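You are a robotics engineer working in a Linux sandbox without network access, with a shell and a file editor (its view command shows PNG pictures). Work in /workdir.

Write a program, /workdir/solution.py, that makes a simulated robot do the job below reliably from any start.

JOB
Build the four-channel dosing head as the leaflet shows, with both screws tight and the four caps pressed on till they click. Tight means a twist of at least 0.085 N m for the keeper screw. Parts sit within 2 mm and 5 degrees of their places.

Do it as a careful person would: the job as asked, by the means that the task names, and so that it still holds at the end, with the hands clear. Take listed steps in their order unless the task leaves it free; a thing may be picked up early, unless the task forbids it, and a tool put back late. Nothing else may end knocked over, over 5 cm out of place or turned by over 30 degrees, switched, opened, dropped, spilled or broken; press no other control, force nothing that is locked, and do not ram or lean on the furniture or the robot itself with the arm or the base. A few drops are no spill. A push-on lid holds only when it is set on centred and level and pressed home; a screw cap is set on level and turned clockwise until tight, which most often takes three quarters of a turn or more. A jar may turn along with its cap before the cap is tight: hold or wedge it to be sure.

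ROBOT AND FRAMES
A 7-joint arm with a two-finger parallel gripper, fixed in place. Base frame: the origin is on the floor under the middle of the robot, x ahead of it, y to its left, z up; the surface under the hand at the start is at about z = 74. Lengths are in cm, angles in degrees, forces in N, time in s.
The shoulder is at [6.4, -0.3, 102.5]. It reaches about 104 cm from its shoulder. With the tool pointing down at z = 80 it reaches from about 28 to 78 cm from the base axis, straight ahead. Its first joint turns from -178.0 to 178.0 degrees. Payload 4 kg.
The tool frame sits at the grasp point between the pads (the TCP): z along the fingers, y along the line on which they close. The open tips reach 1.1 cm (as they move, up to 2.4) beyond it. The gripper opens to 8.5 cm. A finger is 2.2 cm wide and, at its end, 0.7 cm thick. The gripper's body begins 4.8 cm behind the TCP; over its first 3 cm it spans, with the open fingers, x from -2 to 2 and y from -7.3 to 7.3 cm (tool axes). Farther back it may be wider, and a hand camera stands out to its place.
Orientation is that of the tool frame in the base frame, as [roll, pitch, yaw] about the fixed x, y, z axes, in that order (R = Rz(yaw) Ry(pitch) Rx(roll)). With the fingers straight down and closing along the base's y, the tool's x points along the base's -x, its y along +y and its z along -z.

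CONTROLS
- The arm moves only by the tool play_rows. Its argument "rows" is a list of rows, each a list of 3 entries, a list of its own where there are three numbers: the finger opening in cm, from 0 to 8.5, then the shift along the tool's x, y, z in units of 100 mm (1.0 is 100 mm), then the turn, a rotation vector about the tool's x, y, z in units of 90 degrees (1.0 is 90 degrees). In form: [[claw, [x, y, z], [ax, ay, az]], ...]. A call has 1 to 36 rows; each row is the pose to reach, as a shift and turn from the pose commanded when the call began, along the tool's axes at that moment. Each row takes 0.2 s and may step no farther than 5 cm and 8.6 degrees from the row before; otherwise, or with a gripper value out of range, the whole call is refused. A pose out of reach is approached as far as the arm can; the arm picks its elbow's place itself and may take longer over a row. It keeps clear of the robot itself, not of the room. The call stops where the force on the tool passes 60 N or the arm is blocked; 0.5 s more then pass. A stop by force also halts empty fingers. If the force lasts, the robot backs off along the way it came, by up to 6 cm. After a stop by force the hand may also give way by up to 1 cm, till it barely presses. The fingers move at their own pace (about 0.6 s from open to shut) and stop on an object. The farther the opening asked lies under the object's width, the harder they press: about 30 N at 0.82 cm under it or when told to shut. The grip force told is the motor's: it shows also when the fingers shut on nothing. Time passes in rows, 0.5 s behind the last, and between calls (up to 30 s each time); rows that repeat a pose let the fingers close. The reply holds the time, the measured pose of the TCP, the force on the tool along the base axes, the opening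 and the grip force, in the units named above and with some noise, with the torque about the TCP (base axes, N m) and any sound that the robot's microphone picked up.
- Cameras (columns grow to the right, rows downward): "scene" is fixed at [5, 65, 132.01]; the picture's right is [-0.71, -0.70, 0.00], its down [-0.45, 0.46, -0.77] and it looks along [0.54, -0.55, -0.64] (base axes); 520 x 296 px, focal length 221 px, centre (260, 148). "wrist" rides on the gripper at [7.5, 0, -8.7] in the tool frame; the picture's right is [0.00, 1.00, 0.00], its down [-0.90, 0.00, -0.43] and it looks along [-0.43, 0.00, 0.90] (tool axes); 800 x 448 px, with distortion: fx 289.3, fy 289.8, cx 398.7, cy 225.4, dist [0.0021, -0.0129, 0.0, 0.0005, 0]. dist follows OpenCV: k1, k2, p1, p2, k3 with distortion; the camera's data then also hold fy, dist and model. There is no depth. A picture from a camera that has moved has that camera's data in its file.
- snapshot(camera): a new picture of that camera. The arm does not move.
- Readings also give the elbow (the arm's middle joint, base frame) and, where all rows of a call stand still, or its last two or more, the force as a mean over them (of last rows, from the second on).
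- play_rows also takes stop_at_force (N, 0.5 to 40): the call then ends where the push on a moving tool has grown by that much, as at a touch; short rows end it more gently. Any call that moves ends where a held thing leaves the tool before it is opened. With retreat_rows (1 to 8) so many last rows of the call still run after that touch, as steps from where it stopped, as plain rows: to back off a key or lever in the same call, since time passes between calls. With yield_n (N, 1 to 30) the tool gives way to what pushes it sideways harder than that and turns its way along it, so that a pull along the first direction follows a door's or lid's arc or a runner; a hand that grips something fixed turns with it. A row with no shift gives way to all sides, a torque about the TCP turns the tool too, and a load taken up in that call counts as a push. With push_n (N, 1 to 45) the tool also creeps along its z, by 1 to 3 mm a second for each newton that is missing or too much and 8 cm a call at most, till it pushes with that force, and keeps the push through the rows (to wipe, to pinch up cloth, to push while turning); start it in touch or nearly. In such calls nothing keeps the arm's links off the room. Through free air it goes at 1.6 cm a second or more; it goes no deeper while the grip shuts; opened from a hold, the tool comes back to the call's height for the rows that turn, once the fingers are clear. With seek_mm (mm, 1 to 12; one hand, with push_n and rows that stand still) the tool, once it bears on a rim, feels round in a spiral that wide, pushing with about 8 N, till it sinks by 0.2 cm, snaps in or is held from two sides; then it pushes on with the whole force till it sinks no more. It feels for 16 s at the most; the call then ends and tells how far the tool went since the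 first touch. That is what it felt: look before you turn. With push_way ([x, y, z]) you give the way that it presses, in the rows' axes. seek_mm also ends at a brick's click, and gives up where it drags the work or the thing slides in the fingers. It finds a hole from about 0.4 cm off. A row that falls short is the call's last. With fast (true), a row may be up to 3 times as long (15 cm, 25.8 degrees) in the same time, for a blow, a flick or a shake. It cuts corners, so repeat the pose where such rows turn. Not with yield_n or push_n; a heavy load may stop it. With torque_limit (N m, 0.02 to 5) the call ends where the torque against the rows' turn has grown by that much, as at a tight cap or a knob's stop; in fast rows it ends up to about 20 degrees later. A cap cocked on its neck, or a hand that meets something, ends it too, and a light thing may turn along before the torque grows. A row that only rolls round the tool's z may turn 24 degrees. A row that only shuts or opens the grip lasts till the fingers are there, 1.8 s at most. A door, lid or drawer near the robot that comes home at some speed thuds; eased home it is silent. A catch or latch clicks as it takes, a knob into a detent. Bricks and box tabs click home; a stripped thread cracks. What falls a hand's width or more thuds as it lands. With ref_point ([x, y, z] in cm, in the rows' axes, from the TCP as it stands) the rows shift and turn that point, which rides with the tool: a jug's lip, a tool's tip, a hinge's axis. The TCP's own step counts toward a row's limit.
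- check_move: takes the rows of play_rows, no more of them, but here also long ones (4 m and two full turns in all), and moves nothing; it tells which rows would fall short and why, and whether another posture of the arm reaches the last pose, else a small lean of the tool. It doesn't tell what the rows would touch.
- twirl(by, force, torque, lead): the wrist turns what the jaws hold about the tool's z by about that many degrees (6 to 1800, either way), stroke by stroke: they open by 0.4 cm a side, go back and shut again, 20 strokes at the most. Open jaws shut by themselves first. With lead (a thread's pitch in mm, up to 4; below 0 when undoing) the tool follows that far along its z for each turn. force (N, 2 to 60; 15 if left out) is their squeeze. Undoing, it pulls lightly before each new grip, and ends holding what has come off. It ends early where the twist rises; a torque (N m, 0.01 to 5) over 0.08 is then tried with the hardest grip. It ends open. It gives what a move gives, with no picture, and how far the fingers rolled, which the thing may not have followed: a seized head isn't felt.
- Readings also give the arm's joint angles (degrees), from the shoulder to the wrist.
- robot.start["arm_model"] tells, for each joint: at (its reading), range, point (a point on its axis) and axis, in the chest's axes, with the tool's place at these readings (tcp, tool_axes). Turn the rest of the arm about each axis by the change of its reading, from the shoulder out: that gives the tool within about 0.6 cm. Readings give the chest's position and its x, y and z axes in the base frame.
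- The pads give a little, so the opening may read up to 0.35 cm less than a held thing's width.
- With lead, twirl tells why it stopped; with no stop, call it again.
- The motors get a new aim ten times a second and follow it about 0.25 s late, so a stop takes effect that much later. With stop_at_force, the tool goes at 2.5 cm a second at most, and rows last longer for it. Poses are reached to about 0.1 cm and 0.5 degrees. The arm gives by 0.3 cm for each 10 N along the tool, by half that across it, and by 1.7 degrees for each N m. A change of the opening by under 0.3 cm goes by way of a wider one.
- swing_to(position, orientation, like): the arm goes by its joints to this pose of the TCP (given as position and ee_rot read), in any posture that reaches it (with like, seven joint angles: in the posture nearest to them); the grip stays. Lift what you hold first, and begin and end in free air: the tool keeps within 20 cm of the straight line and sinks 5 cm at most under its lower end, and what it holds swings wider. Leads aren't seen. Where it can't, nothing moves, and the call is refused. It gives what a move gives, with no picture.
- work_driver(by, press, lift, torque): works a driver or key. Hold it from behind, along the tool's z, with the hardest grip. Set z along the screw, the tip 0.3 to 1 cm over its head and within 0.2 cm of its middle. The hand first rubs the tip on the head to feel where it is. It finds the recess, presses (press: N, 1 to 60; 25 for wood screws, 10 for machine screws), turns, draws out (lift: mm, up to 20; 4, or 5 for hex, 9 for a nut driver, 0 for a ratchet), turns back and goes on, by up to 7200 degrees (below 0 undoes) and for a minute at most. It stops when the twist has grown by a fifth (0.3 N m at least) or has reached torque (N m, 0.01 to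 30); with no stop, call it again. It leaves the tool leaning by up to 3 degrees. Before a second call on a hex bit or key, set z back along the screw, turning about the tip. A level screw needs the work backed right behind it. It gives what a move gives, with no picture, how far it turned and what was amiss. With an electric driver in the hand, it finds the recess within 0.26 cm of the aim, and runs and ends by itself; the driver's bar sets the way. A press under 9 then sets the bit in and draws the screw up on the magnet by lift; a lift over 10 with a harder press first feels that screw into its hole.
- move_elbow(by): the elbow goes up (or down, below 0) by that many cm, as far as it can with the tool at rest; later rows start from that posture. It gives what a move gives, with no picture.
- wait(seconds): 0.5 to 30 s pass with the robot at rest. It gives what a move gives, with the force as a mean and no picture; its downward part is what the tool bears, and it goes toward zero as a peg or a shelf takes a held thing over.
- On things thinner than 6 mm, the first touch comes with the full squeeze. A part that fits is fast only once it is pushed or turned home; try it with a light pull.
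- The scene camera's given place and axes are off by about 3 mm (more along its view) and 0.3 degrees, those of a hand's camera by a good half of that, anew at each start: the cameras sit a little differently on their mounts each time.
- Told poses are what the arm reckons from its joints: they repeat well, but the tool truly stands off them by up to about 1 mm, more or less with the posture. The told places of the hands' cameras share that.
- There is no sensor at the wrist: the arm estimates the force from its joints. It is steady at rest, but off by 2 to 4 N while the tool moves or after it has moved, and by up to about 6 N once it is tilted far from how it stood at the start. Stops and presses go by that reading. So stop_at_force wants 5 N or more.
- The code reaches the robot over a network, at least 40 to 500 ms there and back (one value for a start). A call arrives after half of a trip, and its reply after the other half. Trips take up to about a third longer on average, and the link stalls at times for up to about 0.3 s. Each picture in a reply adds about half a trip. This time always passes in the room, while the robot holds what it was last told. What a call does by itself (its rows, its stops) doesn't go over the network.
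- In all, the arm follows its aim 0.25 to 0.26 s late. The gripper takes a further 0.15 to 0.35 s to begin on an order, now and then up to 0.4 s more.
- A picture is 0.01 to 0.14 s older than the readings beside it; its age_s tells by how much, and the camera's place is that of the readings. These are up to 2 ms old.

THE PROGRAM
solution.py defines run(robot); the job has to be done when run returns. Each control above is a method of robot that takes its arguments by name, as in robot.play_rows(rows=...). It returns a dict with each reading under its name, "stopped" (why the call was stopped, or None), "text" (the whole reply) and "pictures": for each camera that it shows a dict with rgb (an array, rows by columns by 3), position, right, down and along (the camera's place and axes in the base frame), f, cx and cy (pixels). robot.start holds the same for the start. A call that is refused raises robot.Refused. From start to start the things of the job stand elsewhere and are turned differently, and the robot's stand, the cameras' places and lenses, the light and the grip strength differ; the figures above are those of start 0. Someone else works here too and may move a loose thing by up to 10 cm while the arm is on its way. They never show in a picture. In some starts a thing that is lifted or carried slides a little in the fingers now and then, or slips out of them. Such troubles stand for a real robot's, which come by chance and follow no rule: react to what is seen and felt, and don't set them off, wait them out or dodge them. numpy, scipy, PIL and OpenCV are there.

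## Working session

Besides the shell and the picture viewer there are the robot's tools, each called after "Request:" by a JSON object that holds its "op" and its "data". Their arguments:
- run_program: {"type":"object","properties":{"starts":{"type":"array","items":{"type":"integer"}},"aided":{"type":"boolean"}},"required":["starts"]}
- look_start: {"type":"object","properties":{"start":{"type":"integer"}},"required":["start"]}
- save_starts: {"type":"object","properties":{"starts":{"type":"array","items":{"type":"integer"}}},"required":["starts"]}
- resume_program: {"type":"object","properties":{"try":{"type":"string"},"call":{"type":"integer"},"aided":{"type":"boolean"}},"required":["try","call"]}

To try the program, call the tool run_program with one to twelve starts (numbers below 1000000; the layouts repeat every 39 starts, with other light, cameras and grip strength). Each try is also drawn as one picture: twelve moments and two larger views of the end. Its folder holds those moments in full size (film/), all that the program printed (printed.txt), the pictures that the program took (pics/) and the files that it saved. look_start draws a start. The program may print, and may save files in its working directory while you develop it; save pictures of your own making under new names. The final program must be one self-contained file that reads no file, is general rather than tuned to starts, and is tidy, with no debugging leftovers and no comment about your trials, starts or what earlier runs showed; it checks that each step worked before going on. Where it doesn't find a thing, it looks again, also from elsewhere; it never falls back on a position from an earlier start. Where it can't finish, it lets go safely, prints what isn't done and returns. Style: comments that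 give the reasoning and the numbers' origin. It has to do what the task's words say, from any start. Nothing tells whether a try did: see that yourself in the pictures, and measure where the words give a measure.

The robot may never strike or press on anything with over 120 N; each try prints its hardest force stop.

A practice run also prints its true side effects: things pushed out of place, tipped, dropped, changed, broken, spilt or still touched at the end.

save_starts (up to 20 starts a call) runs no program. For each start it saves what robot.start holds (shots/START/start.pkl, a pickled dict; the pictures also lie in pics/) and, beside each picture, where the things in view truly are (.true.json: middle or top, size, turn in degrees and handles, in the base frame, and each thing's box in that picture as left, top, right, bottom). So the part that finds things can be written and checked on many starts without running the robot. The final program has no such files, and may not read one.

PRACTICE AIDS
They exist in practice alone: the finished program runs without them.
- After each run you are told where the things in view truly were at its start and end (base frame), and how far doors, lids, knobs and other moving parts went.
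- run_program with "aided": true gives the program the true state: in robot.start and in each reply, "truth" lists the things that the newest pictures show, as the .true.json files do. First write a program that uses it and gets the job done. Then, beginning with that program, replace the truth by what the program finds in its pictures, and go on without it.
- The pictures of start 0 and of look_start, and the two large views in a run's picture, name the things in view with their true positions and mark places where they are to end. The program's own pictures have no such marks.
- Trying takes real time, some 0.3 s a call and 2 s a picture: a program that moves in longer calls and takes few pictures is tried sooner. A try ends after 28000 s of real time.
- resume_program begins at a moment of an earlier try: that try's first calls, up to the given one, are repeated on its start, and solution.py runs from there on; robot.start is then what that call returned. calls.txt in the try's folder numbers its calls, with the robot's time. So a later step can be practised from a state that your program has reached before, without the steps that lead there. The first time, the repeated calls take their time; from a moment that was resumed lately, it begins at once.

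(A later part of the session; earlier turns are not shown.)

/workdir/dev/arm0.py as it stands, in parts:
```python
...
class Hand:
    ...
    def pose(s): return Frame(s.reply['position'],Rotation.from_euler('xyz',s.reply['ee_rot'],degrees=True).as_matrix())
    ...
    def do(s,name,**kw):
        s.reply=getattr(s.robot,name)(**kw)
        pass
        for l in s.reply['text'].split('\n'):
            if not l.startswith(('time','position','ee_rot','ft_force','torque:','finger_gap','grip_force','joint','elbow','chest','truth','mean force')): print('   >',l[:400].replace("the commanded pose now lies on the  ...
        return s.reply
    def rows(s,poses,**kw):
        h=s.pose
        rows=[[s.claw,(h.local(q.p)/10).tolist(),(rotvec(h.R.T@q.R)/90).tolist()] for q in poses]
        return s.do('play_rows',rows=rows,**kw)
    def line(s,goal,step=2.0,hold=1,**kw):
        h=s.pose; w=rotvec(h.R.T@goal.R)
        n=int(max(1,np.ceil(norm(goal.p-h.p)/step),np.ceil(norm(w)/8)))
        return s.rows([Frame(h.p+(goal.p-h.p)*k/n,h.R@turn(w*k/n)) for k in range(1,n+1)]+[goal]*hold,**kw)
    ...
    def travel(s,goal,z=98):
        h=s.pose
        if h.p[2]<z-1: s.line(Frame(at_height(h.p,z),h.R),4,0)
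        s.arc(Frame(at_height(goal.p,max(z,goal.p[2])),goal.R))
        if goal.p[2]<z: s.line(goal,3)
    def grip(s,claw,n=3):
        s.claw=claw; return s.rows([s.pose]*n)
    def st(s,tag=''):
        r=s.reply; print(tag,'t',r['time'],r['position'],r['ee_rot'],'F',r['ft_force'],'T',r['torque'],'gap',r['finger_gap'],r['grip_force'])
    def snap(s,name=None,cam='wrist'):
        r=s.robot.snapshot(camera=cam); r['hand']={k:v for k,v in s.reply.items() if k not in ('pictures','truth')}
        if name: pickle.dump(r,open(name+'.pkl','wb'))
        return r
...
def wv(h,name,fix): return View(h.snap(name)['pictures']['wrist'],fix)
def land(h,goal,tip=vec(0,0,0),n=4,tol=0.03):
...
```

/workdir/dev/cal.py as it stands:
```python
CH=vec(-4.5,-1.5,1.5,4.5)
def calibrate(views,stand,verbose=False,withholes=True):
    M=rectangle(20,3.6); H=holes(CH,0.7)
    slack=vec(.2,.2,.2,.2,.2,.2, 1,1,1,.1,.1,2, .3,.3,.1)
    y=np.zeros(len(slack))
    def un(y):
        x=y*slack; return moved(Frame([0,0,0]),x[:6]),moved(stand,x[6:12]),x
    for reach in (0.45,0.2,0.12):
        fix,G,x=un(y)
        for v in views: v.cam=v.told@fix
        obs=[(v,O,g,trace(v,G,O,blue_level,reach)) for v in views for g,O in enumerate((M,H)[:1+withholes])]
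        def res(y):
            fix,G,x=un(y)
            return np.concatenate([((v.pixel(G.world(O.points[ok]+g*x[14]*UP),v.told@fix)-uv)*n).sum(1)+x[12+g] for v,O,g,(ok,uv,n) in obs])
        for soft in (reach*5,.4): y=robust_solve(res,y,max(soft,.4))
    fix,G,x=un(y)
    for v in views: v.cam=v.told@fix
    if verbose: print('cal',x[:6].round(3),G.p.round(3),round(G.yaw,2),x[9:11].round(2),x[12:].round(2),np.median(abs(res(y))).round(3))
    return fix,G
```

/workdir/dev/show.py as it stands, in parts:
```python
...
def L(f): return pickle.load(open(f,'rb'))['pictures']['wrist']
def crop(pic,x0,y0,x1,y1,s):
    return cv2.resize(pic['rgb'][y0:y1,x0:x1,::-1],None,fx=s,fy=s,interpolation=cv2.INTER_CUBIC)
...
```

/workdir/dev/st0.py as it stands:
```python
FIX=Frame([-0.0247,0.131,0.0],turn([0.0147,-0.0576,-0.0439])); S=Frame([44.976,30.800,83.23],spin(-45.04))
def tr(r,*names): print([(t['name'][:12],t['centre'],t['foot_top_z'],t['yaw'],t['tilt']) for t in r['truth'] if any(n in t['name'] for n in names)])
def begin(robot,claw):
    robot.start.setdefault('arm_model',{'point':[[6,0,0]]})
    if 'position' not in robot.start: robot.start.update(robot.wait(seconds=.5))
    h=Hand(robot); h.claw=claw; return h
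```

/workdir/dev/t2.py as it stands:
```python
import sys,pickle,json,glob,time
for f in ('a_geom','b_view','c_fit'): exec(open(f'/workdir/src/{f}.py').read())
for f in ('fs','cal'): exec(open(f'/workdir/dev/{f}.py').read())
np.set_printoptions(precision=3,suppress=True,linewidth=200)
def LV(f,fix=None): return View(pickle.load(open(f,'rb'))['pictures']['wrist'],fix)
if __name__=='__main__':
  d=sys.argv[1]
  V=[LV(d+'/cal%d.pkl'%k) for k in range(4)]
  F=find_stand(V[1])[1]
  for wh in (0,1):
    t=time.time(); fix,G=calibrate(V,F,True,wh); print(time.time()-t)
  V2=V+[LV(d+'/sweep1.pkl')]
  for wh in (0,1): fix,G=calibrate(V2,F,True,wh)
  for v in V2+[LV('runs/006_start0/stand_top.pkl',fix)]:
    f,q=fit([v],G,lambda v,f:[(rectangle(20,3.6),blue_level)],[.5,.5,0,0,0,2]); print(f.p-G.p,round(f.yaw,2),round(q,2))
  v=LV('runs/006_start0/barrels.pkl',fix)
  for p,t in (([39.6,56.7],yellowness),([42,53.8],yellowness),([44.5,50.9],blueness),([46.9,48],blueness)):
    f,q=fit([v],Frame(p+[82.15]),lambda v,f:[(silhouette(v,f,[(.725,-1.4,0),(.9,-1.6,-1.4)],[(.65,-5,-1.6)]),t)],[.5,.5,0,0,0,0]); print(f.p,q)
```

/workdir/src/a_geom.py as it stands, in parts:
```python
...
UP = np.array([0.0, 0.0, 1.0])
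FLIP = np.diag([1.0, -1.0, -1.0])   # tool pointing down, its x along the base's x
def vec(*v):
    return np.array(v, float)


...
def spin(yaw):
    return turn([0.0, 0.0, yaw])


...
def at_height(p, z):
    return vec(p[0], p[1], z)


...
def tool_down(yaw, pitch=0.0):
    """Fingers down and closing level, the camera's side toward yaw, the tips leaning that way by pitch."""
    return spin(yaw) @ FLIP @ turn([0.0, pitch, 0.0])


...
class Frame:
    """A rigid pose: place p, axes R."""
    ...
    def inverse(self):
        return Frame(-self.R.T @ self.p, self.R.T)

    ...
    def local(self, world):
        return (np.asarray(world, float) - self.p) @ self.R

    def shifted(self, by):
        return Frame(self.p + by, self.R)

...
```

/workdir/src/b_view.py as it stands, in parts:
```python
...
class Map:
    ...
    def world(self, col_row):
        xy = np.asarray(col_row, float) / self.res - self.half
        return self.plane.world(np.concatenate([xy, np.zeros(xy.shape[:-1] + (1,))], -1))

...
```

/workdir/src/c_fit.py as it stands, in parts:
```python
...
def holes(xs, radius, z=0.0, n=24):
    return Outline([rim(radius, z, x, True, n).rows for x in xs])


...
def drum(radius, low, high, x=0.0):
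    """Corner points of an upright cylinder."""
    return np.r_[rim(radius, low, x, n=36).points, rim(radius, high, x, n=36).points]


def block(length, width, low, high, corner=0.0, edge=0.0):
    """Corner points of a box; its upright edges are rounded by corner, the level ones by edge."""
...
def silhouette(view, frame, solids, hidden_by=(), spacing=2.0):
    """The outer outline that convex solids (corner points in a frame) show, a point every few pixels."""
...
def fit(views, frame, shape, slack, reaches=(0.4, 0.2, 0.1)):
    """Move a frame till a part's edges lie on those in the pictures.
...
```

View /workdir/v/a.png

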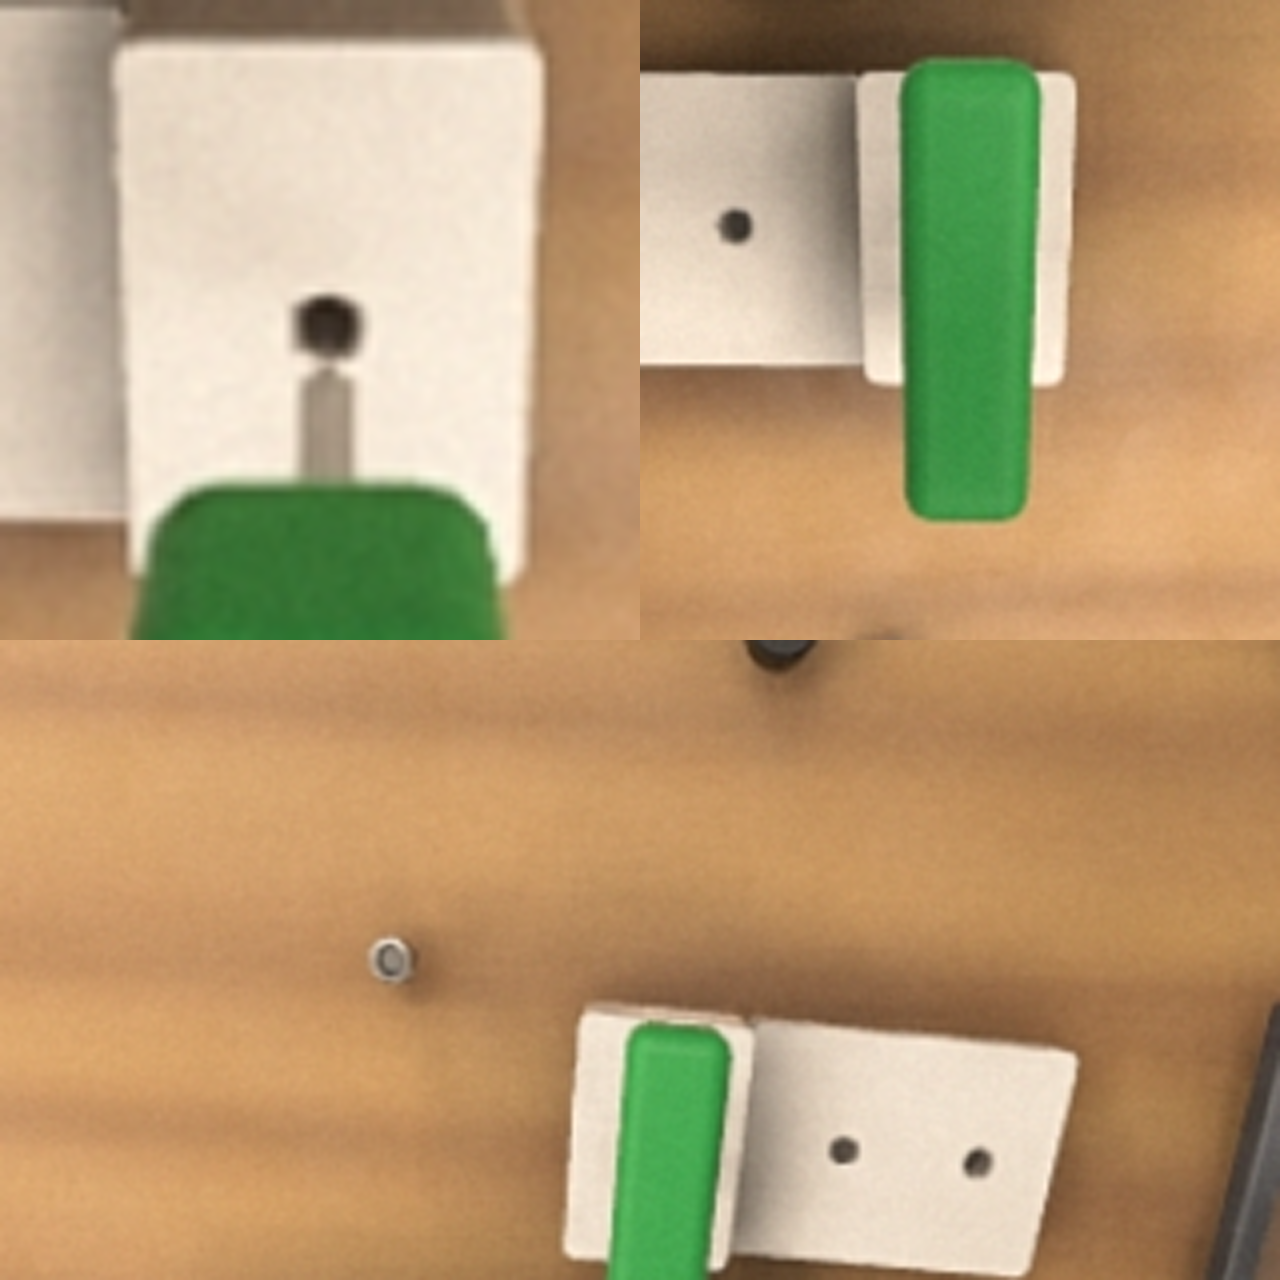

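```bash
cd /workdir; cat > dev/e8.py <<'E'
def run(robot):
    h=begin(robot,4)
    p=vec(61.45,11.3,85.1); R=tool_down(42)
    h.travel(Frame(p+UP*7-R[:,0]*5,R),95); v=wv(h,'drv_look',FIX)
    HD=block(6,1.8,-2.2,0,.3,.3)
    f,q=fit([v],Frame(p,spin(42)),lambda v,f:[(silhouette(v,f,[HD]),greenness)],[.5,.5,0,0,0,3]); print(f.p,f.yaw,q)
    G=Frame(at_height(f.p,85.3),tool_down(f.yaw)); h.line(G.shifted(UP*3.5)); land(h,G,vec(0,0,1.5)); h.st('pre')
    h.grip(0); h.st('grip')
    h.line(G.shifted(UP*5),1); h.line(G.shifted(UP*5-G.R[:,0]*1.2),1); h.st('up'); v=wv(h,'drv_held',FIX)
    tip=vec(0,0,85.3-74.35)
    T=h.pose@Frame(tip,FLIP)
    f,q=fit([v],T,lambda v,f:[(silhouette(v,f,[drum(.23,0,6)],[block(6,1.8,8.55,10.7)]),dark)],[.3,.3,0,0,0,0],(.3,.15,.1)); tip=h.pose.local(f.p); print('tip',tip,q)
    for k,sx in enumerate((6.9,-6.9)):
        R=tool_down(S.yaw+90)
        goal=Frame(at_height(S.world([sx,0,0]),85.25+.5)-R@tip,R)
        h.travel(goal.shifted(UP*2),103); land(h,goal,tip,3); h.st('over'); tr(h.snap('drv_over%d'%k),'keeper screw','driver')
        for j in range(5):
            r=h.do('work_driver',by=7200,press=10,lift=5,torque=0.15); h.st('worked'); print(r['stopped'],r['joint angles'],h.pose.world(tip))
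            tr(h.snap('drv_done%d_%d'%(k,j)),'keeper screw','plate')
            if r['stopped']: break
E
cat src/a_geom.py src/b_view.py src/c_fit.py dev/arm0.py dev/cal.py dev/st0.py dev/e8.py > solution.py
```

```text
(no output)
```

Request:
{"op": "resume_program", "data": {"try": "012_start0", "call": 200, "aided": true}}

```text
start 0: the program ran to its end; ended at 636 s after 39 calls; force stops 0; side effects: head driver is still touched; picture: runs/014_start0/film.png
truly, at the start (base frame, cm): wide syringe barrel middle [44.5, 50.9, 78.2], turned -50.0 degrees; wide plunger middle [71.5, 13.9, 78.6], turned -38.0 degrees; narrow syringe barrel middle [39.6, 56.7, 78.2], turned -50.0 degrees; narrow plunger middle [65.5, 18.6, 78.6], turned -38.0 degrees; narrow syringe barrel middle [42.0, 53.8, 78.2], turned -50.0 degrees; narrow plunger middle [68.5, 16.3, 78.6], turned -38.0 degrees; wide syringe barrel middle [46.9, 48.0, 78.2], turned -50.0 degrees; wide plunger middle [74.5, 11.6, 78.6], turned -38.0 degrees; keeper plate middle [22.4, 40.4, 74.3], turned -44.0 degrees; drive bar middle [32.7, 21.7, 75.7], turned -27.0 degrees; retaining cap middle [55.6, -1.2, 74.7], turned -174.0 degrees; retaining cap middle [52.3, 5.4, 74.7], turned 97.0 degrees; retaining cap middle [63.7, 28.9, 74.7], turned 117.0 degrees; retaining cap middle [43.4, 13.7, 74.7], turned 46.0 degrees; keeper screw middle [50.7, 42.1, 75.0], turned 21.0 degrees; head stand middle [44.9, 30.8, 81.8], turned -45.0 degrees
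truly, at the end (base frame, cm): wide syringe barrel middle [48.0, 27.6, 81.0], turned -46.0 degrees; narrow syringe barrel middle [43.8, 31.9, 81.0], turned -45.0 degrees; narrow plunger middle [65.5, 18.6, 78.6], turned -38.0 degrees; narrow syringe barrel middle [46.0, 29.7, 81.0], turned -45.0 degrees; wide syringe barrel middle [41.7, 34.0, 81.0], turned -45.0 degrees; keeper plate middle [45.0, 30.8, 83.9], turned -45.0 degrees; drive bar middle [32.7, 21.7, 75.7], turned -27.0 degrees; retaining cap middle [63.7, 28.9, 74.7], turned 117.0 degrees; keeper screw middle [49.8, 25.9, 83.6], turned 33.0 degrees; keeper screw middle [40.0, 35.7, 83.8], turned -118.0 degrees; green hex driver middle [40.0, 35.7, 89.8], turned -90.0 degrees; head stand middle [44.9, 30.8, 81.8], turned -45.0 degrees; barrel holder middle [43.3, 52.3, 76.5], turned -50.0 degrees; plate rest middle [27.9, 45.6, 74.6], turned -45.0 degrees; plate rest middle [32.7, 21.7, 74.6], turned -27.0 degrees; leaflet middle [66.0, 53.3, 87.3], turned -41.0 degrees
.38] gap 1.8 29.3
None [53.2, 34.6, 39.5, 80.9, -22.3, 72.9, -174.2] [49.52981274 25.72800818 85.22252229]
[('keeper plate', [44.8, 30.8, 83.8], [83.5, 84.1], -45.0, 0), ('keeper screw', [49.8, 25.9, 84.0], [83.0, 85.1], -78.0, 0), ('keeper screw', [40.0, 35.7, 84.2], [83.1, 85.2], -40.0, 0)]
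   > turned: 776.0
worked t 467.1 [49.62, 25.87, 96.15] [-179.9, 0.3, -153.4] F [-2.1, 0.0, -0.7] T [-0.04, -0.31, 0.27] gap 1.8 29.8
None [43.8, 31.1, 21.6, 81.9, -11.7, 68.9, -174.2] [49.52982166 25.74067754 85.19923918]
[('keeper plate', [44.8, 30.8, 83.8], [83.5, 84.1], -45.0, 0), ('keeper screw', [49.8, 25.9, 83.8], [82.7, 84.8], 134.0, 0), ('keeper screw', [40.0, 35.7, 84.2], [83.1, 85.2], -40.0, 0)]
   > turned: 820.0
   > stopped: the twist has grown
worked t 516.7 [49.8, 25.9, 95.14] [-179.9, 0.4, -71.1] F [0.2, -0.9, 0.7] T [0.08, -0.15, 0.11] gap 1.8 30.1
the twist has grown [15.4, 33.9, -25.0, 81.1, 14.3, 68.0, -113.1] [49.90988274 25.81138977 84.18901406]
[('keeper plate', [44.9, 30.8, 84.0], [83.4, 84.6], -44.0, 2), ('keeper screw', [49.8, 25.9, 83.6], [82.5, 84.6], 25.0, 0), ('plate rest', [32.7, 21.7, 74.6], [74.0, 75.2], -27.0, 0), ('plate rest', [27.9, 45.6, 74.6], [74.0, 75.2], -45.0, 0)]
   land [[-0.03, -0.03, -0.07], [-0.01, -0.03, -0.0]] [-0.21  0.07  0.36]
over t 527.9 [40.0, 35.49, 96.7] [-179.9, -0.2, 44.6] F [-0.7, -1.1, 0.9] T [0.0, -0.31, 0.48] gap 1.8 29.6
[('keeper screw', [49.8, 25.9, 83.6], [82.5, 84.6], 25.0, 0), ('keeper screw', [40.0, 35.7, 84.2], [83.1, 85.2], -40.0, 0)]
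   > turned: 449.0
worked t 596.0 [40.02, 35.68, 96.08] [-179.9, 0.3, -141.6] F [-1.4, 0.7, 0.4] T [-0.08, -0.31, 0.1] gap 1.8 29.7
None [66.6, 30.8, 32.6, 85.2, -17.0, 68.7, -173.2] [39.95817329 35.53496935 85.12923918]
[('keeper plate', [45.0, 30.8, 83.9], [83.4, 84.5], -45.0, 2), ('keeper screw', [49.8, 25.9, 83.6], [82.5, 84.6], 27.0, 0), ('keeper screw', [40.0, 35.7, 84.0], [82.9, 85.0], 74.0, 0)]
   > turned: 549.0
   > stopped: the twist has grown
worked t 635.8 [40.06, 35.62, 95.42] [-180.0, 0.5, -89.9] F [1.4, 0.4, 0.2] T [0.03, 0.21, 0.15] gap 1.8 30.0
the twist has grown [38.7, 29.7, -11.5, 84.9, 5.9, 65.6, -140.9] [40.11631979 35.51978662 84.46870764]
[('keeper plate', [45.0, 30.8, 83.9], [83.4, 84.3], -45.0, 2), ('keeper screw', [49.8, 25.9, 83.6], [82.5, 84.6], 33.0, 0), ('keeper screw', [40.0, 35.7, 83.8], [82.8, 84.9], -118.0, 0), ('plate rest', [27.9, 45.6, 74.6], [74.0, 75.2], -45.0, 0), ('plate rest', [32.7, 21.7, 74.6], [74.0, 75.2], -27.0, 0)]
```

```bash
cd /workdir; head -12 runs/014_start0/printed.txt | cut -c1-400; cat > /tmp/a.py <<'E'
import sys; sys.path.insert(0,'dev')
from show import *
d='runs/014_start0/'
ims=[crop(L(d+n+'.pkl'),360,150,440,230,6) for n in ('drv_held','drv_over0','drv_over1')]
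im2=[crop(L(d+n+'.pkl'),360,150,440,230,6) for n in ('drv_done0_0','drv_done0_1','drv_done1_0')]
cv2.imwrite('v/a.png',np.vstack([np.hstack(ims),np.hstack(im2)]))
E
python /tmp/a.py
```

```text
[61.5059796  11.29531664 85.1       ] 41.579901984458516 0.8827586206896552
   land [[0.06, -0.0, -0.0], [-0.07, 0.03, 0.01], [-0.03, -0.02, -0.03], [0.04, -0.05, 0.04], [-0.01, 0.02, 0.02]] [ 0.16  0.27 -0.32]
pre t 317.8 [61.51, 11.28, 85.28] [179.7, -0.1, 41.9] F [-0.3, 0.4, 0.5] T [-0.14, -0.09, 0.42] gap 4.04 0.1
grip t 319.4 [61.51, 11.27, 85.28] [179.7, -0.1, 41.9] F [-0.7, 0.4, 0.7] T [-0.28, -0.08, 0.47] gap 1.8 29.9
up t 322.8 [60.6, 10.64, 90.36] [179.6, 0.3, 41.4] F [-0.9, -0.7, 0.7] T [0.1, -0.2, 0.02] gap 1.8 29.7
tip [ 0.19587454 -0.05614479 10.95      ] 1.0
   land [[-0.02, -0.02, 0.0], [-0.02, 0.01, 0.02]] [ 0.28 -0.   -0.04]
over t 332.3 [49.77, 25.78, 96.68] [179.8, 0.2, 45.0] F [-1.0, -0.3, 0.0] T [-0.04, -0.24, 0.31] gap 1.8 30.1
[('keeper screw', [49.8, 25.9, 84.2], [83.1, 85.2], 35.0, 0), ('keeper screw', [40.0, 35.7, 84.2], [83.1, 85.2], -40.0, 0), ('green hex dr', [49.7, 25.7, 91.1], [85.7, 96.5], 45.0, 1)]
   > turned: 281.0
worked t 411.7 [49.82, 25.84, 96.17] [179.8, -0.6, -162.2] F [1.2, 0.0, 0.1] T [-0.06, 0.01, 0.38] gap 1.8 29.3
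None [53.2, 34.6, 39.5, 80.9, -22.3, 72.9, -174.2] [49.52981274 25.72800818 85.22252229]
```

View /workdir/v/a.png

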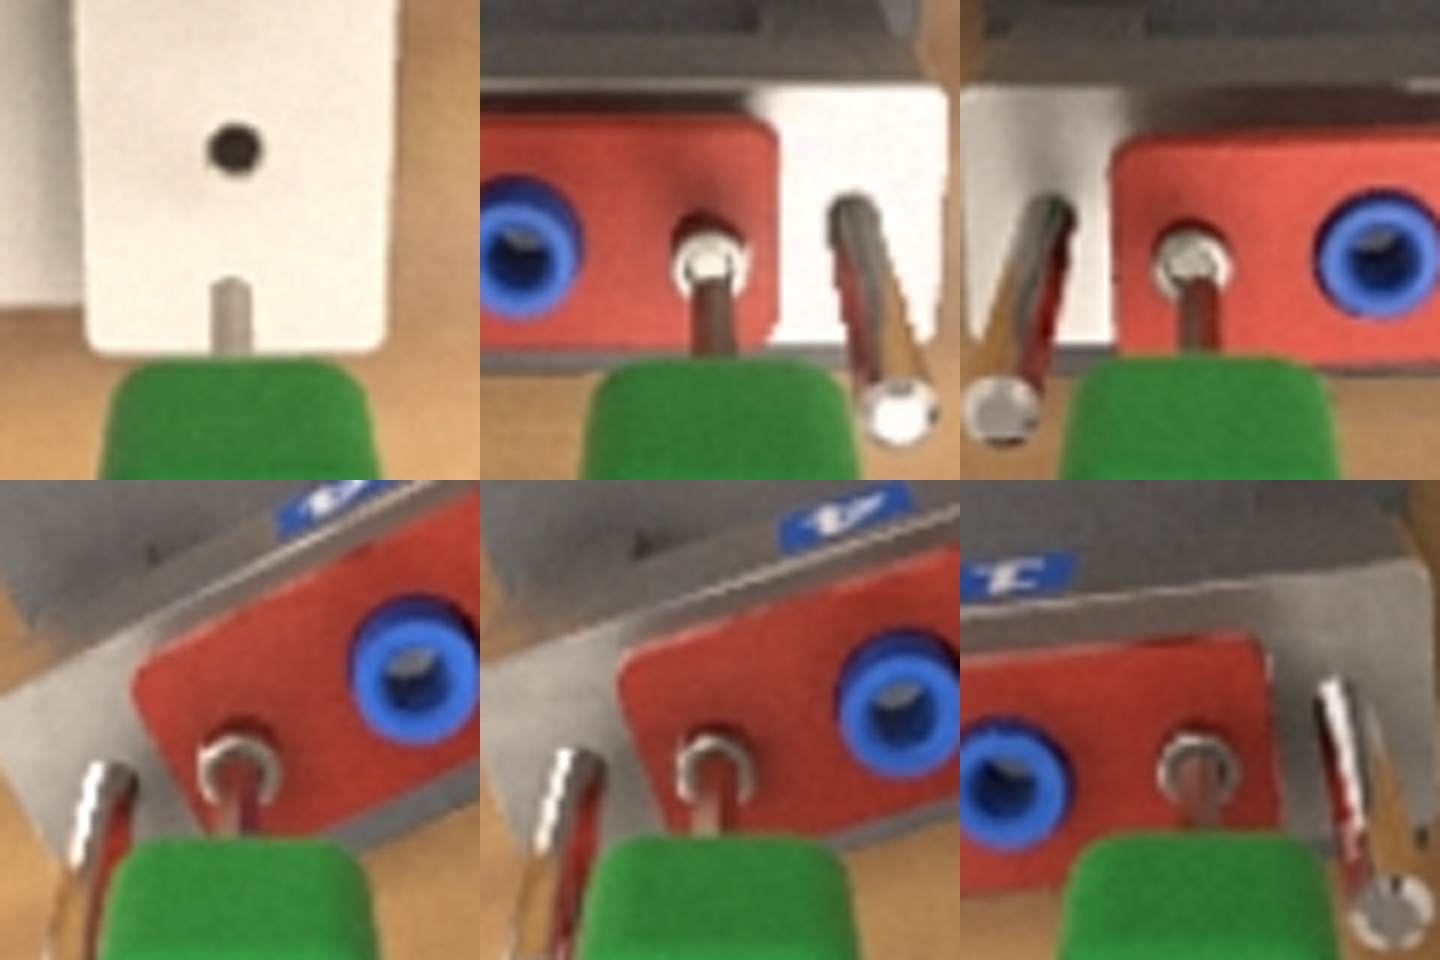

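```bash
cd /workdir; cat > /tmp/a.py <<'E'
import sys; sys.path.insert(0,'dev')
from show import *
a=crop(L('runs/006_start0/plungers.pkl'),240,130,560,290,4)
b=crop(L('runs/014_start0/drv_over0.pkl'),540,30,800,150,5)[:,:1280]
cv2.imwrite('v/a.png',np.vstack([a,b]))
E
python /tmp/a.py; cat shots/0/*wrist.true.json 2>/dev/null | head -c 1500; ls shots/0 shots/0/pics
```

```text
shots/0:
pics
start.pkl

shots/0/pics:
000_scene.json
000_scene.png
000_scene.true.json
000_wrist.json
000_wrist.png
000_wrist.true.json
```

View /workdir/v/a.png

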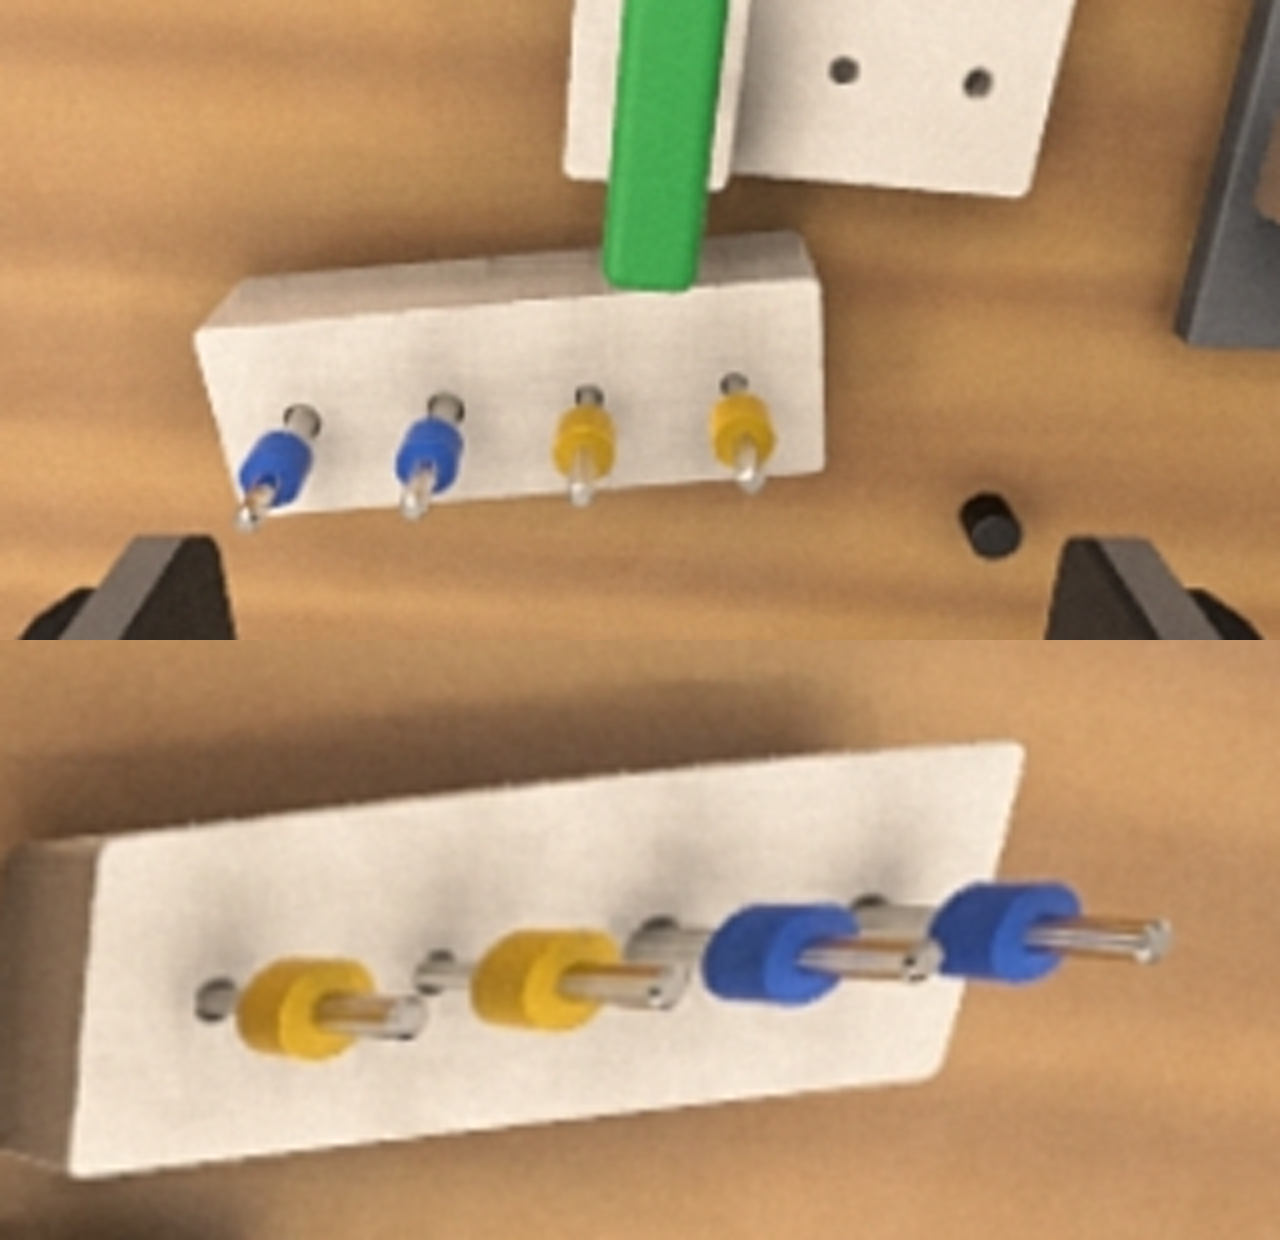

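```bash
cd /workdir; cat > /tmp/a.py <<'E'
import sys; sys.path.insert(0,'dev')
from t2 import *
exec(open('dev/st0.py').read())
V=[LV(f,FIX) for f in ('runs/006_start0/plungers.pkl','runs/014_start0/drv_over0.pkl','runs/014_start0/drv_look.pkl','runs/006_start0/driver.pkl')]
for p,t in (([65.5,18.6],yellowness),([68.5,16.3],yellowness),([71.5,13.9],blueness),([74.5,11.6],blueness)):
  best=[]
  for r in (.7,.75,.8):
   for hh in (1.0,1.2,1.4):
    f,q=fit(V[:2],Frame(p+[80.6]),lambda v,f:[(silhouette(v,f,[drum(r,-hh,0)],[drum(.36,0,2.2)]),t)],[.5,.5,.5,0,0,0],(.6,.3,.1)); best.append((round(q,2),r,hh,f.p.round(2).tolist()))
  print(sorted(best)[::-1][:3])
E
python /tmp/a.py
```

```text
[(0.75, 0.7, 1.2, [65.67, 18.77, 81.0]), (0.73, 0.75, 1.0, [65.67, 18.76, 80.86]), (0.71, 0.75, 1.2, [65.7, 18.73, 80.92])]
[(0.75, 0.75, 1.2, [68.71, 16.38, 80.91]), (0.75, 0.7, 1.2, [68.71, 16.38, 80.91]), (0.73, 0.75, 1.0, [68.7, 16.38, 80.76])]
[(0.8, 0.8, 1.2, [71.77, 13.97, 80.82]), (0.8, 0.75, 1.2, [71.78, 13.98, 80.82]), (0.8, 0.7, 1.2, [71.77, 13.98, 80.81])]
[(0.75, 0.75, 1.2, [74.83, 11.58, 80.76]), (0.74, 0.7, 1.2, [74.83, 11.59, 80.77]), (0.7, 0.75, 1.0, [74.83, 11.59, 80.61])]
```

```bash
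cd /workdir; cat > dev/e9.py <<'E'
def run(robot):
    h=begin(robot,3)
    for k,(p,t,sx) in enumerate((([65.5,18.6],yellowness,-1.5),([68.5,16.3],yellowness,1.5),([71.5,13.9],blueness,-4.5),([74.5,11.6],blueness,4.5))):
        R=tool_down(-38); p=vec(*p,80.8); h.claw=3
        h.travel(Frame(p+UP*6-R[:,0]*5,R),97); v=wv(h,'pl_look%d'%k,FIX)
        f,q=fit([v],Frame(p),lambda v,f:[(silhouette(v,f,[drum(.75,-1.2,0)],[drum(.36,0,2.0)]),t)],[.5,.5,0,0,0,0]); print(f.p,q)
        G=Frame(at_height(f.p,82.0),R); h.line(G.shifted(UP*3)); land(h,G,vec(0,0,2),2); h.st('pre'); part=h.pose.inverse()@f
        h.grip(0); h.st('grip'); part.p[1]=0
        h.line(G.shifted(UP*6),1); r=h.snap('pl_heldw%d'%k)
        h.travel(Frame(vec(58,24,97),R),97); v=wv(h,'pl_held%d'%k,FIX)
        rr=.25 if t is yellowness else .37
        g,q=fit([v],h.pose@part,lambda v,f:[(silhouette(v,f,[drum(rr,-6.4,-1.2)],[drum(.8,-1.2,0)]),blue_level)],[0,0,0,1.5,1.5,0],(.3,.15,.1))
        print('tip',part.world([0,0,-6.4]),h.pose.local(g.world([0,0,-6.4])),q)
        goal=Frame(at_height(S.world([sx,0,0]),84.9+6.4+.3),spin(S.yaw+38))@part.inverse()
        h.travel(goal.shifted(UP*1.5),99); land(h,goal,part.world([0,0,-6.4]),3); h.st('over'); tr(h.snap('pl_over%d'%k),'plunger')
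        h.line(h.pose.shifted(-UP*1.2),.1,0,stop_at_force=6); h.st('mid')
        if h.reply['stopped']: 
            h.rows([h.pose]*3,push_n=6,seek_mm=3); h.st('seek')
        h.line(Frame(at_height(h.pose.p,86.8),h.pose.R),.25,0,stop_at_force=8); h.st('in')
        h.grip(2.6); h.line(h.pose.shifted(UP*5)); tr(h.snap('pl_done%d'%k),'plunger')
    h.claw=4.5; p=vec(32.7,21.7,76.2); R=tool_down(-27)
    h.travel(Frame(p+UP*9-R[:,0]*5,R),97); v=wv(h,'bar_look',FIX)
    BAR=holes(CH,.4)+holes([-8.8,8.8],.5)
    f,q=fit([v],Frame(p,spin(-27)),lambda v,f:[(silhouette(v,f,[block(20,2.4,-1,0,.3)]),lambda c:-c[...,0])],[.5,.5,0,0,0,3]); print(f.p,f.yaw,q)
    G=Frame(at_height(f.p,77.6),tool_down(f.yaw)); h.line(G.shifted(UP*3)); land(h,G,vec(0,0,2),2); h.st('pre'); part=h.pose.inverse()@f
    h.grip(0); h.st('grip'); part=Frame([part.p[0],0,part.p[2]],FLIP)
    h.line(G.shifted(UP*6),1); h.snap('bar_held')
    goal=Frame(at_height(S.p,89.6+1+.3),S.R)@part.inverse()
    h.travel(goal.shifted(UP*1.5),97); land(h,goal,part.p,3); h.st('over'); tr(h.snap('bar_over'),'bar')
    h.line(h.pose.shifted(-UP*1.0),.1,0,stop_at_force=6); h.st('mid')
    h.line(Frame(at_height(h.pose.p,88),h.pose.R),.12,0,stop_at_force=8); h.st('in'); tr(h.snap('bar_in'),'bar','plunger')
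    h.grip(3.6); h.line(h.pose.shifted(UP*5)); tr(h.snap('bar_done'),'bar','plunger')
    for k,(p,sx) in enumerate((([63.7,28.9],-4.5),([43.4,13.7],-1.5))):
        R=tool_down(-45); p=vec(*p,75.5); h.claw=3
        h.travel(Frame(p+UP*6-R[:,0]*5,R),97); v=wv(h,'cap_look%d'%k,FIX)
        f,q=fit([v],Frame(p),lambda v,f:[(silhouette(v,f,[drum(.8,-1.5,0)]),dark)],[.5,.5,0,0,0,0]); print(f.p,q)
        G=Frame(at_height(f.p,76.7),R); h.line(G.shifted(UP*3)); land(h,G,vec(0,0,2),2); h.st('pre'); part=h.pose.inverse()@f
        h.grip(0); h.st('grip'); part.p[1]=0
        h.line(G.shifted(UP*6),1); h.snap('cap_held%d'%k)
        goal=Frame(at_height(S.world([sx,0,0]),88.1+1.5+.3),spin(S.yaw+45))@part.inverse()
        h.travel(goal.shifted(UP*1.5),97); land(h,goal,part.p,3); h.st('over'); tr(h.snap('cap_over%d'%k),'cap')
        h.line(h.pose.shifted(-UP*1.8),.08,0,stop_at_force=6); h.st('touch'); tr(h.snap('cap_touch%d'%k),'cap')
        if k==0:
            h.line(h.pose.shifted(-UP*1.8),.08,0,stop_at_force=25); h.st('press'); tr(h.snap('cap_press%d'%k),'cap')
        h.grip(2.6); h.line(h.pose.shifted(UP*3)); tr(h.snap('cap_done%d'%k),'cap')
        if k==1:
            h.grip(0); h.line(h.pose.shifted(-UP*3),.1,0,stop_at_force=6); h.st('ftouch')
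            h.line(h.pose.shifted(-UP*1.8),.08,0,stop_at_force=25); h.st('press')
            h.line(h.pose.shifted(UP*3)); tr(h.snap('cap_press%d'%k),'cap')
E
cat src/a_geom.py src/b_view.py src/c_fit.py dev/arm0.py dev/cal.py dev/st0.py dev/e9.py > solution.py
```

```text
(no output)
```

Request:
{"op": "resume_program", "data": {"try": "012_start0", "call": 200, "aided": true}}

```text
start 0: the program ran to its end; ended at 603 s after 192 calls; force stops 0; side effects: none; picture: runs/015_start0/film.png
truly, at the start (base frame, cm): wide syringe barrel middle [44.5, 50.9, 78.2], turned -50.0 degrees; wide plunger middle [71.5, 13.9, 78.6], turned -38.0 degrees; narrow syringe barrel middle [39.6, 56.7, 78.2], turned -50.0 degrees; narrow plunger middle [65.5, 18.6, 78.6], turned -38.0 degrees; narrow syringe barrel middle [42.0, 53.8, 78.2], turned -50.0 degrees; narrow plunger middle [68.5, 16.3, 78.6], turned -38.0 degrees; wide syringe barrel middle [46.9, 48.0, 78.2], turned -50.0 degrees; wide plunger middle [74.5, 11.6, 78.6], turned -38.0 degrees; keeper plate middle [22.4, 40.4, 74.3], turned -44.0 degrees; drive bar middle [32.7, 21.7, 75.7], turned -27.0 degrees; retaining cap middle [55.6, -1.2, 74.7], turned -174.0 degrees; retaining cap middle [52.3, 5.4, 74.7], turned 97.0 degrees; retaining cap middle [63.7, 28.9, 74.7], turned 117.0 degrees; retaining cap middle [43.4, 13.7, 74.7], turned 46.0 degrees; keeper screw middle [50.7, 42.1, 75.0], turned 21.0 degrees; head stand middle [44.9, 30.8, 81.8], turned -45.0 degrees
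truly, at the end (base frame, cm): narrow plunger middle [45.9, 29.7, 83.8], turned -45.0 degrees; wide plunger middle [48.1, 27.6, 83.8], turned -46.0 degrees; keeper plate middle [44.9, 30.8, 83.8], turned -45.0 degrees; drive bar middle [44.9, 30.8, 86.6], turned -45.0 degrees; retaining cap middle [41.7, 34.0, 87.9], turned 117.0 degrees; retaining cap middle [43.9, 31.9, 87.9], turned 47.0 degrees; head stand middle [44.9, 30.8, 81.8], turned -45.0 degrees; plate rest middle [32.7, 21.8, 74.6], turned -27.0 degrees; barrel holder middle [43.3, 52.3, 76.5], turned -50.0 degrees; plate rest middle [27.9, 45.6, 74.6], turned -45.0 degrees; screw holder middle [58.8, 14.3, 75.7], turned -48.0 degrees; leaflet middle [66.0, 53.3, 87.3], turned -41.0 degrees; plunger holder middle [70.0, 15.1, 75.9], turned -38.0 degrees
25.3 [63.84, 28.79, 76.74] [179.6, 0.0, -45.0] F [-0.4, 0.4, 0.4] T [-0.11, -0.09, 0.26] gap 1.6 30.7
   land [[0.03, -0.05, 0.05], [-0.07, 0.04, -0.02], [0.01, -0.03, 0.02]] [ 0.   -0.    0.06]
over t 539.3 [41.78, 34.03, 91.1] [179.6, 0.1, -45.1] F [-0.5, 1.7, -0.6] T [-0.2, -0.09, 0.34] gap 1.6 30.3
[('retaining ca', [41.6, 34.1, 89.1], [88.4, 89.9], 117.0, 0), ('retaining ca', [43.4, 13.7, 74.7], [74.0, 75.5], 46.0, 0)]
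   > stopped in row 14: FORCE; 
touch t 543.0 [41.84, 34.0, 90.54] [179.6, 0.1, -45.1] F [0.2, 1.1, 0.4] T [-0.4, 0.14, 0.28] gap 1.6 29.8
[('retaining ca', [41.7, 34.1, 88.6], [87.8, 89.3], 117.0, 0), ('retaining ca', [43.4, 13.7, 74.7], [74.0, 75.5], 46.0, 0)]
   > heard: snap
press t 548.7 [41.85, 33.99, 89.59] [179.8, 0.2, -45.1] F [-1.9, -0.3, 18.2] T [-0.54, 0.11, 0.26] gap 1.6 29.8
[('retaining ca', [41.7, 34.1, 87.9], [87.1, 88.6], 117.0, 1), ('retaining ca', [43.4, 13.7, 74.7], [74.0, 75.5], 46.0, 0)]
[('retaining ca', [41.7, 34.0, 87.9], [87.1, 88.6], 117.0, 0), ('retaining ca', [43.4, 13.7, 74.7], [74.0, 75.5], 46.0, 0)]
[43.53924156 13.60137612 75.5       ] 1.0
   land [[-0.03, 0.09, 0.03], [0.04, -0.05, 0.03], [0.02, 0.0, 0.01]] [ 0.07  0.21 -0.  ]
pre t 566.4 [43.51, 13.6, 76.69] [-179.9, -0.2, -45.0] F [0.5, 0.2, 1.9] T [0.02, -0.07, 0.37] gap 3.0 0.0
grip t 568.2 [43.55, 13.65, 76.75] [-179.9, -0.2, -45.0] F [0.6, -0.1, 1.9] T [0.14, -0.06, 0.29] gap 1.6 29.5
   land [[0.08, -0.03, 0.01], [0.03, -0.04, -0.01], [-0.02, 0.01, 0.02]] [-0.   -0.28  0.06]
over t 581.8 [43.93, 31.86, 91.07] [179.9, 0.0, -45.1] F [-0.2, -0.7, 1.3] T [0.05, -0.06, 0.34] gap 1.6 29.5
[('retaining ca', [41.7, 34.0, 87.9], [87.1, 88.6], 117.0, 0), ('retaining ca', [43.8, 31.9, 89.1], [88.3, 89.8], 46.0, 1)]
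   > stopped in row 12: FORCE; 
touch t 585.2 [44.01, 31.88, 90.51] [179.9, 0.0, -45.1] F [-1.1, 0.0, 0.6] T [0.08, -0.29, 0.14] gap 1.6 29.7
[('retaining ca', [41.7, 34.0, 87.9], [87.1, 88.6], 117.0, 0), ('retaining ca', [43.9, 32.0, 88.5], [87.8, 89.3], 46.0, 0)]
[('retaining ca', [41.7, 34.0, 87.9], [87.1, 88.6], 117.0, 0), ('retaining ca', [43.9, 32.0, 88.0], [87.2, 88.7], 47.0, 0)]
   > heard: snap
   > stopped in row 28: FORCE; 
ftouch t 597.2 [43.92, 31.91, 91.06] [179.9, 0.0, -45.1] F [-1.3, -0.5, 2.1] T [0.2, -0.16, 0.3] gap 0.0 19.9
   > stopped in row 19: FORCE; 
press t 601.6 [43.96, 31.91, 91.03] [179.9, 0.0, -45.2] F [-1.3, -1.2, 3.3] T [-0.07, -0.01, 0.33] gap 0.0 19.9
[('retaining ca', [43.9, 31.9, 87.9], [87.1, 88.6], 47.0, 0)]
```

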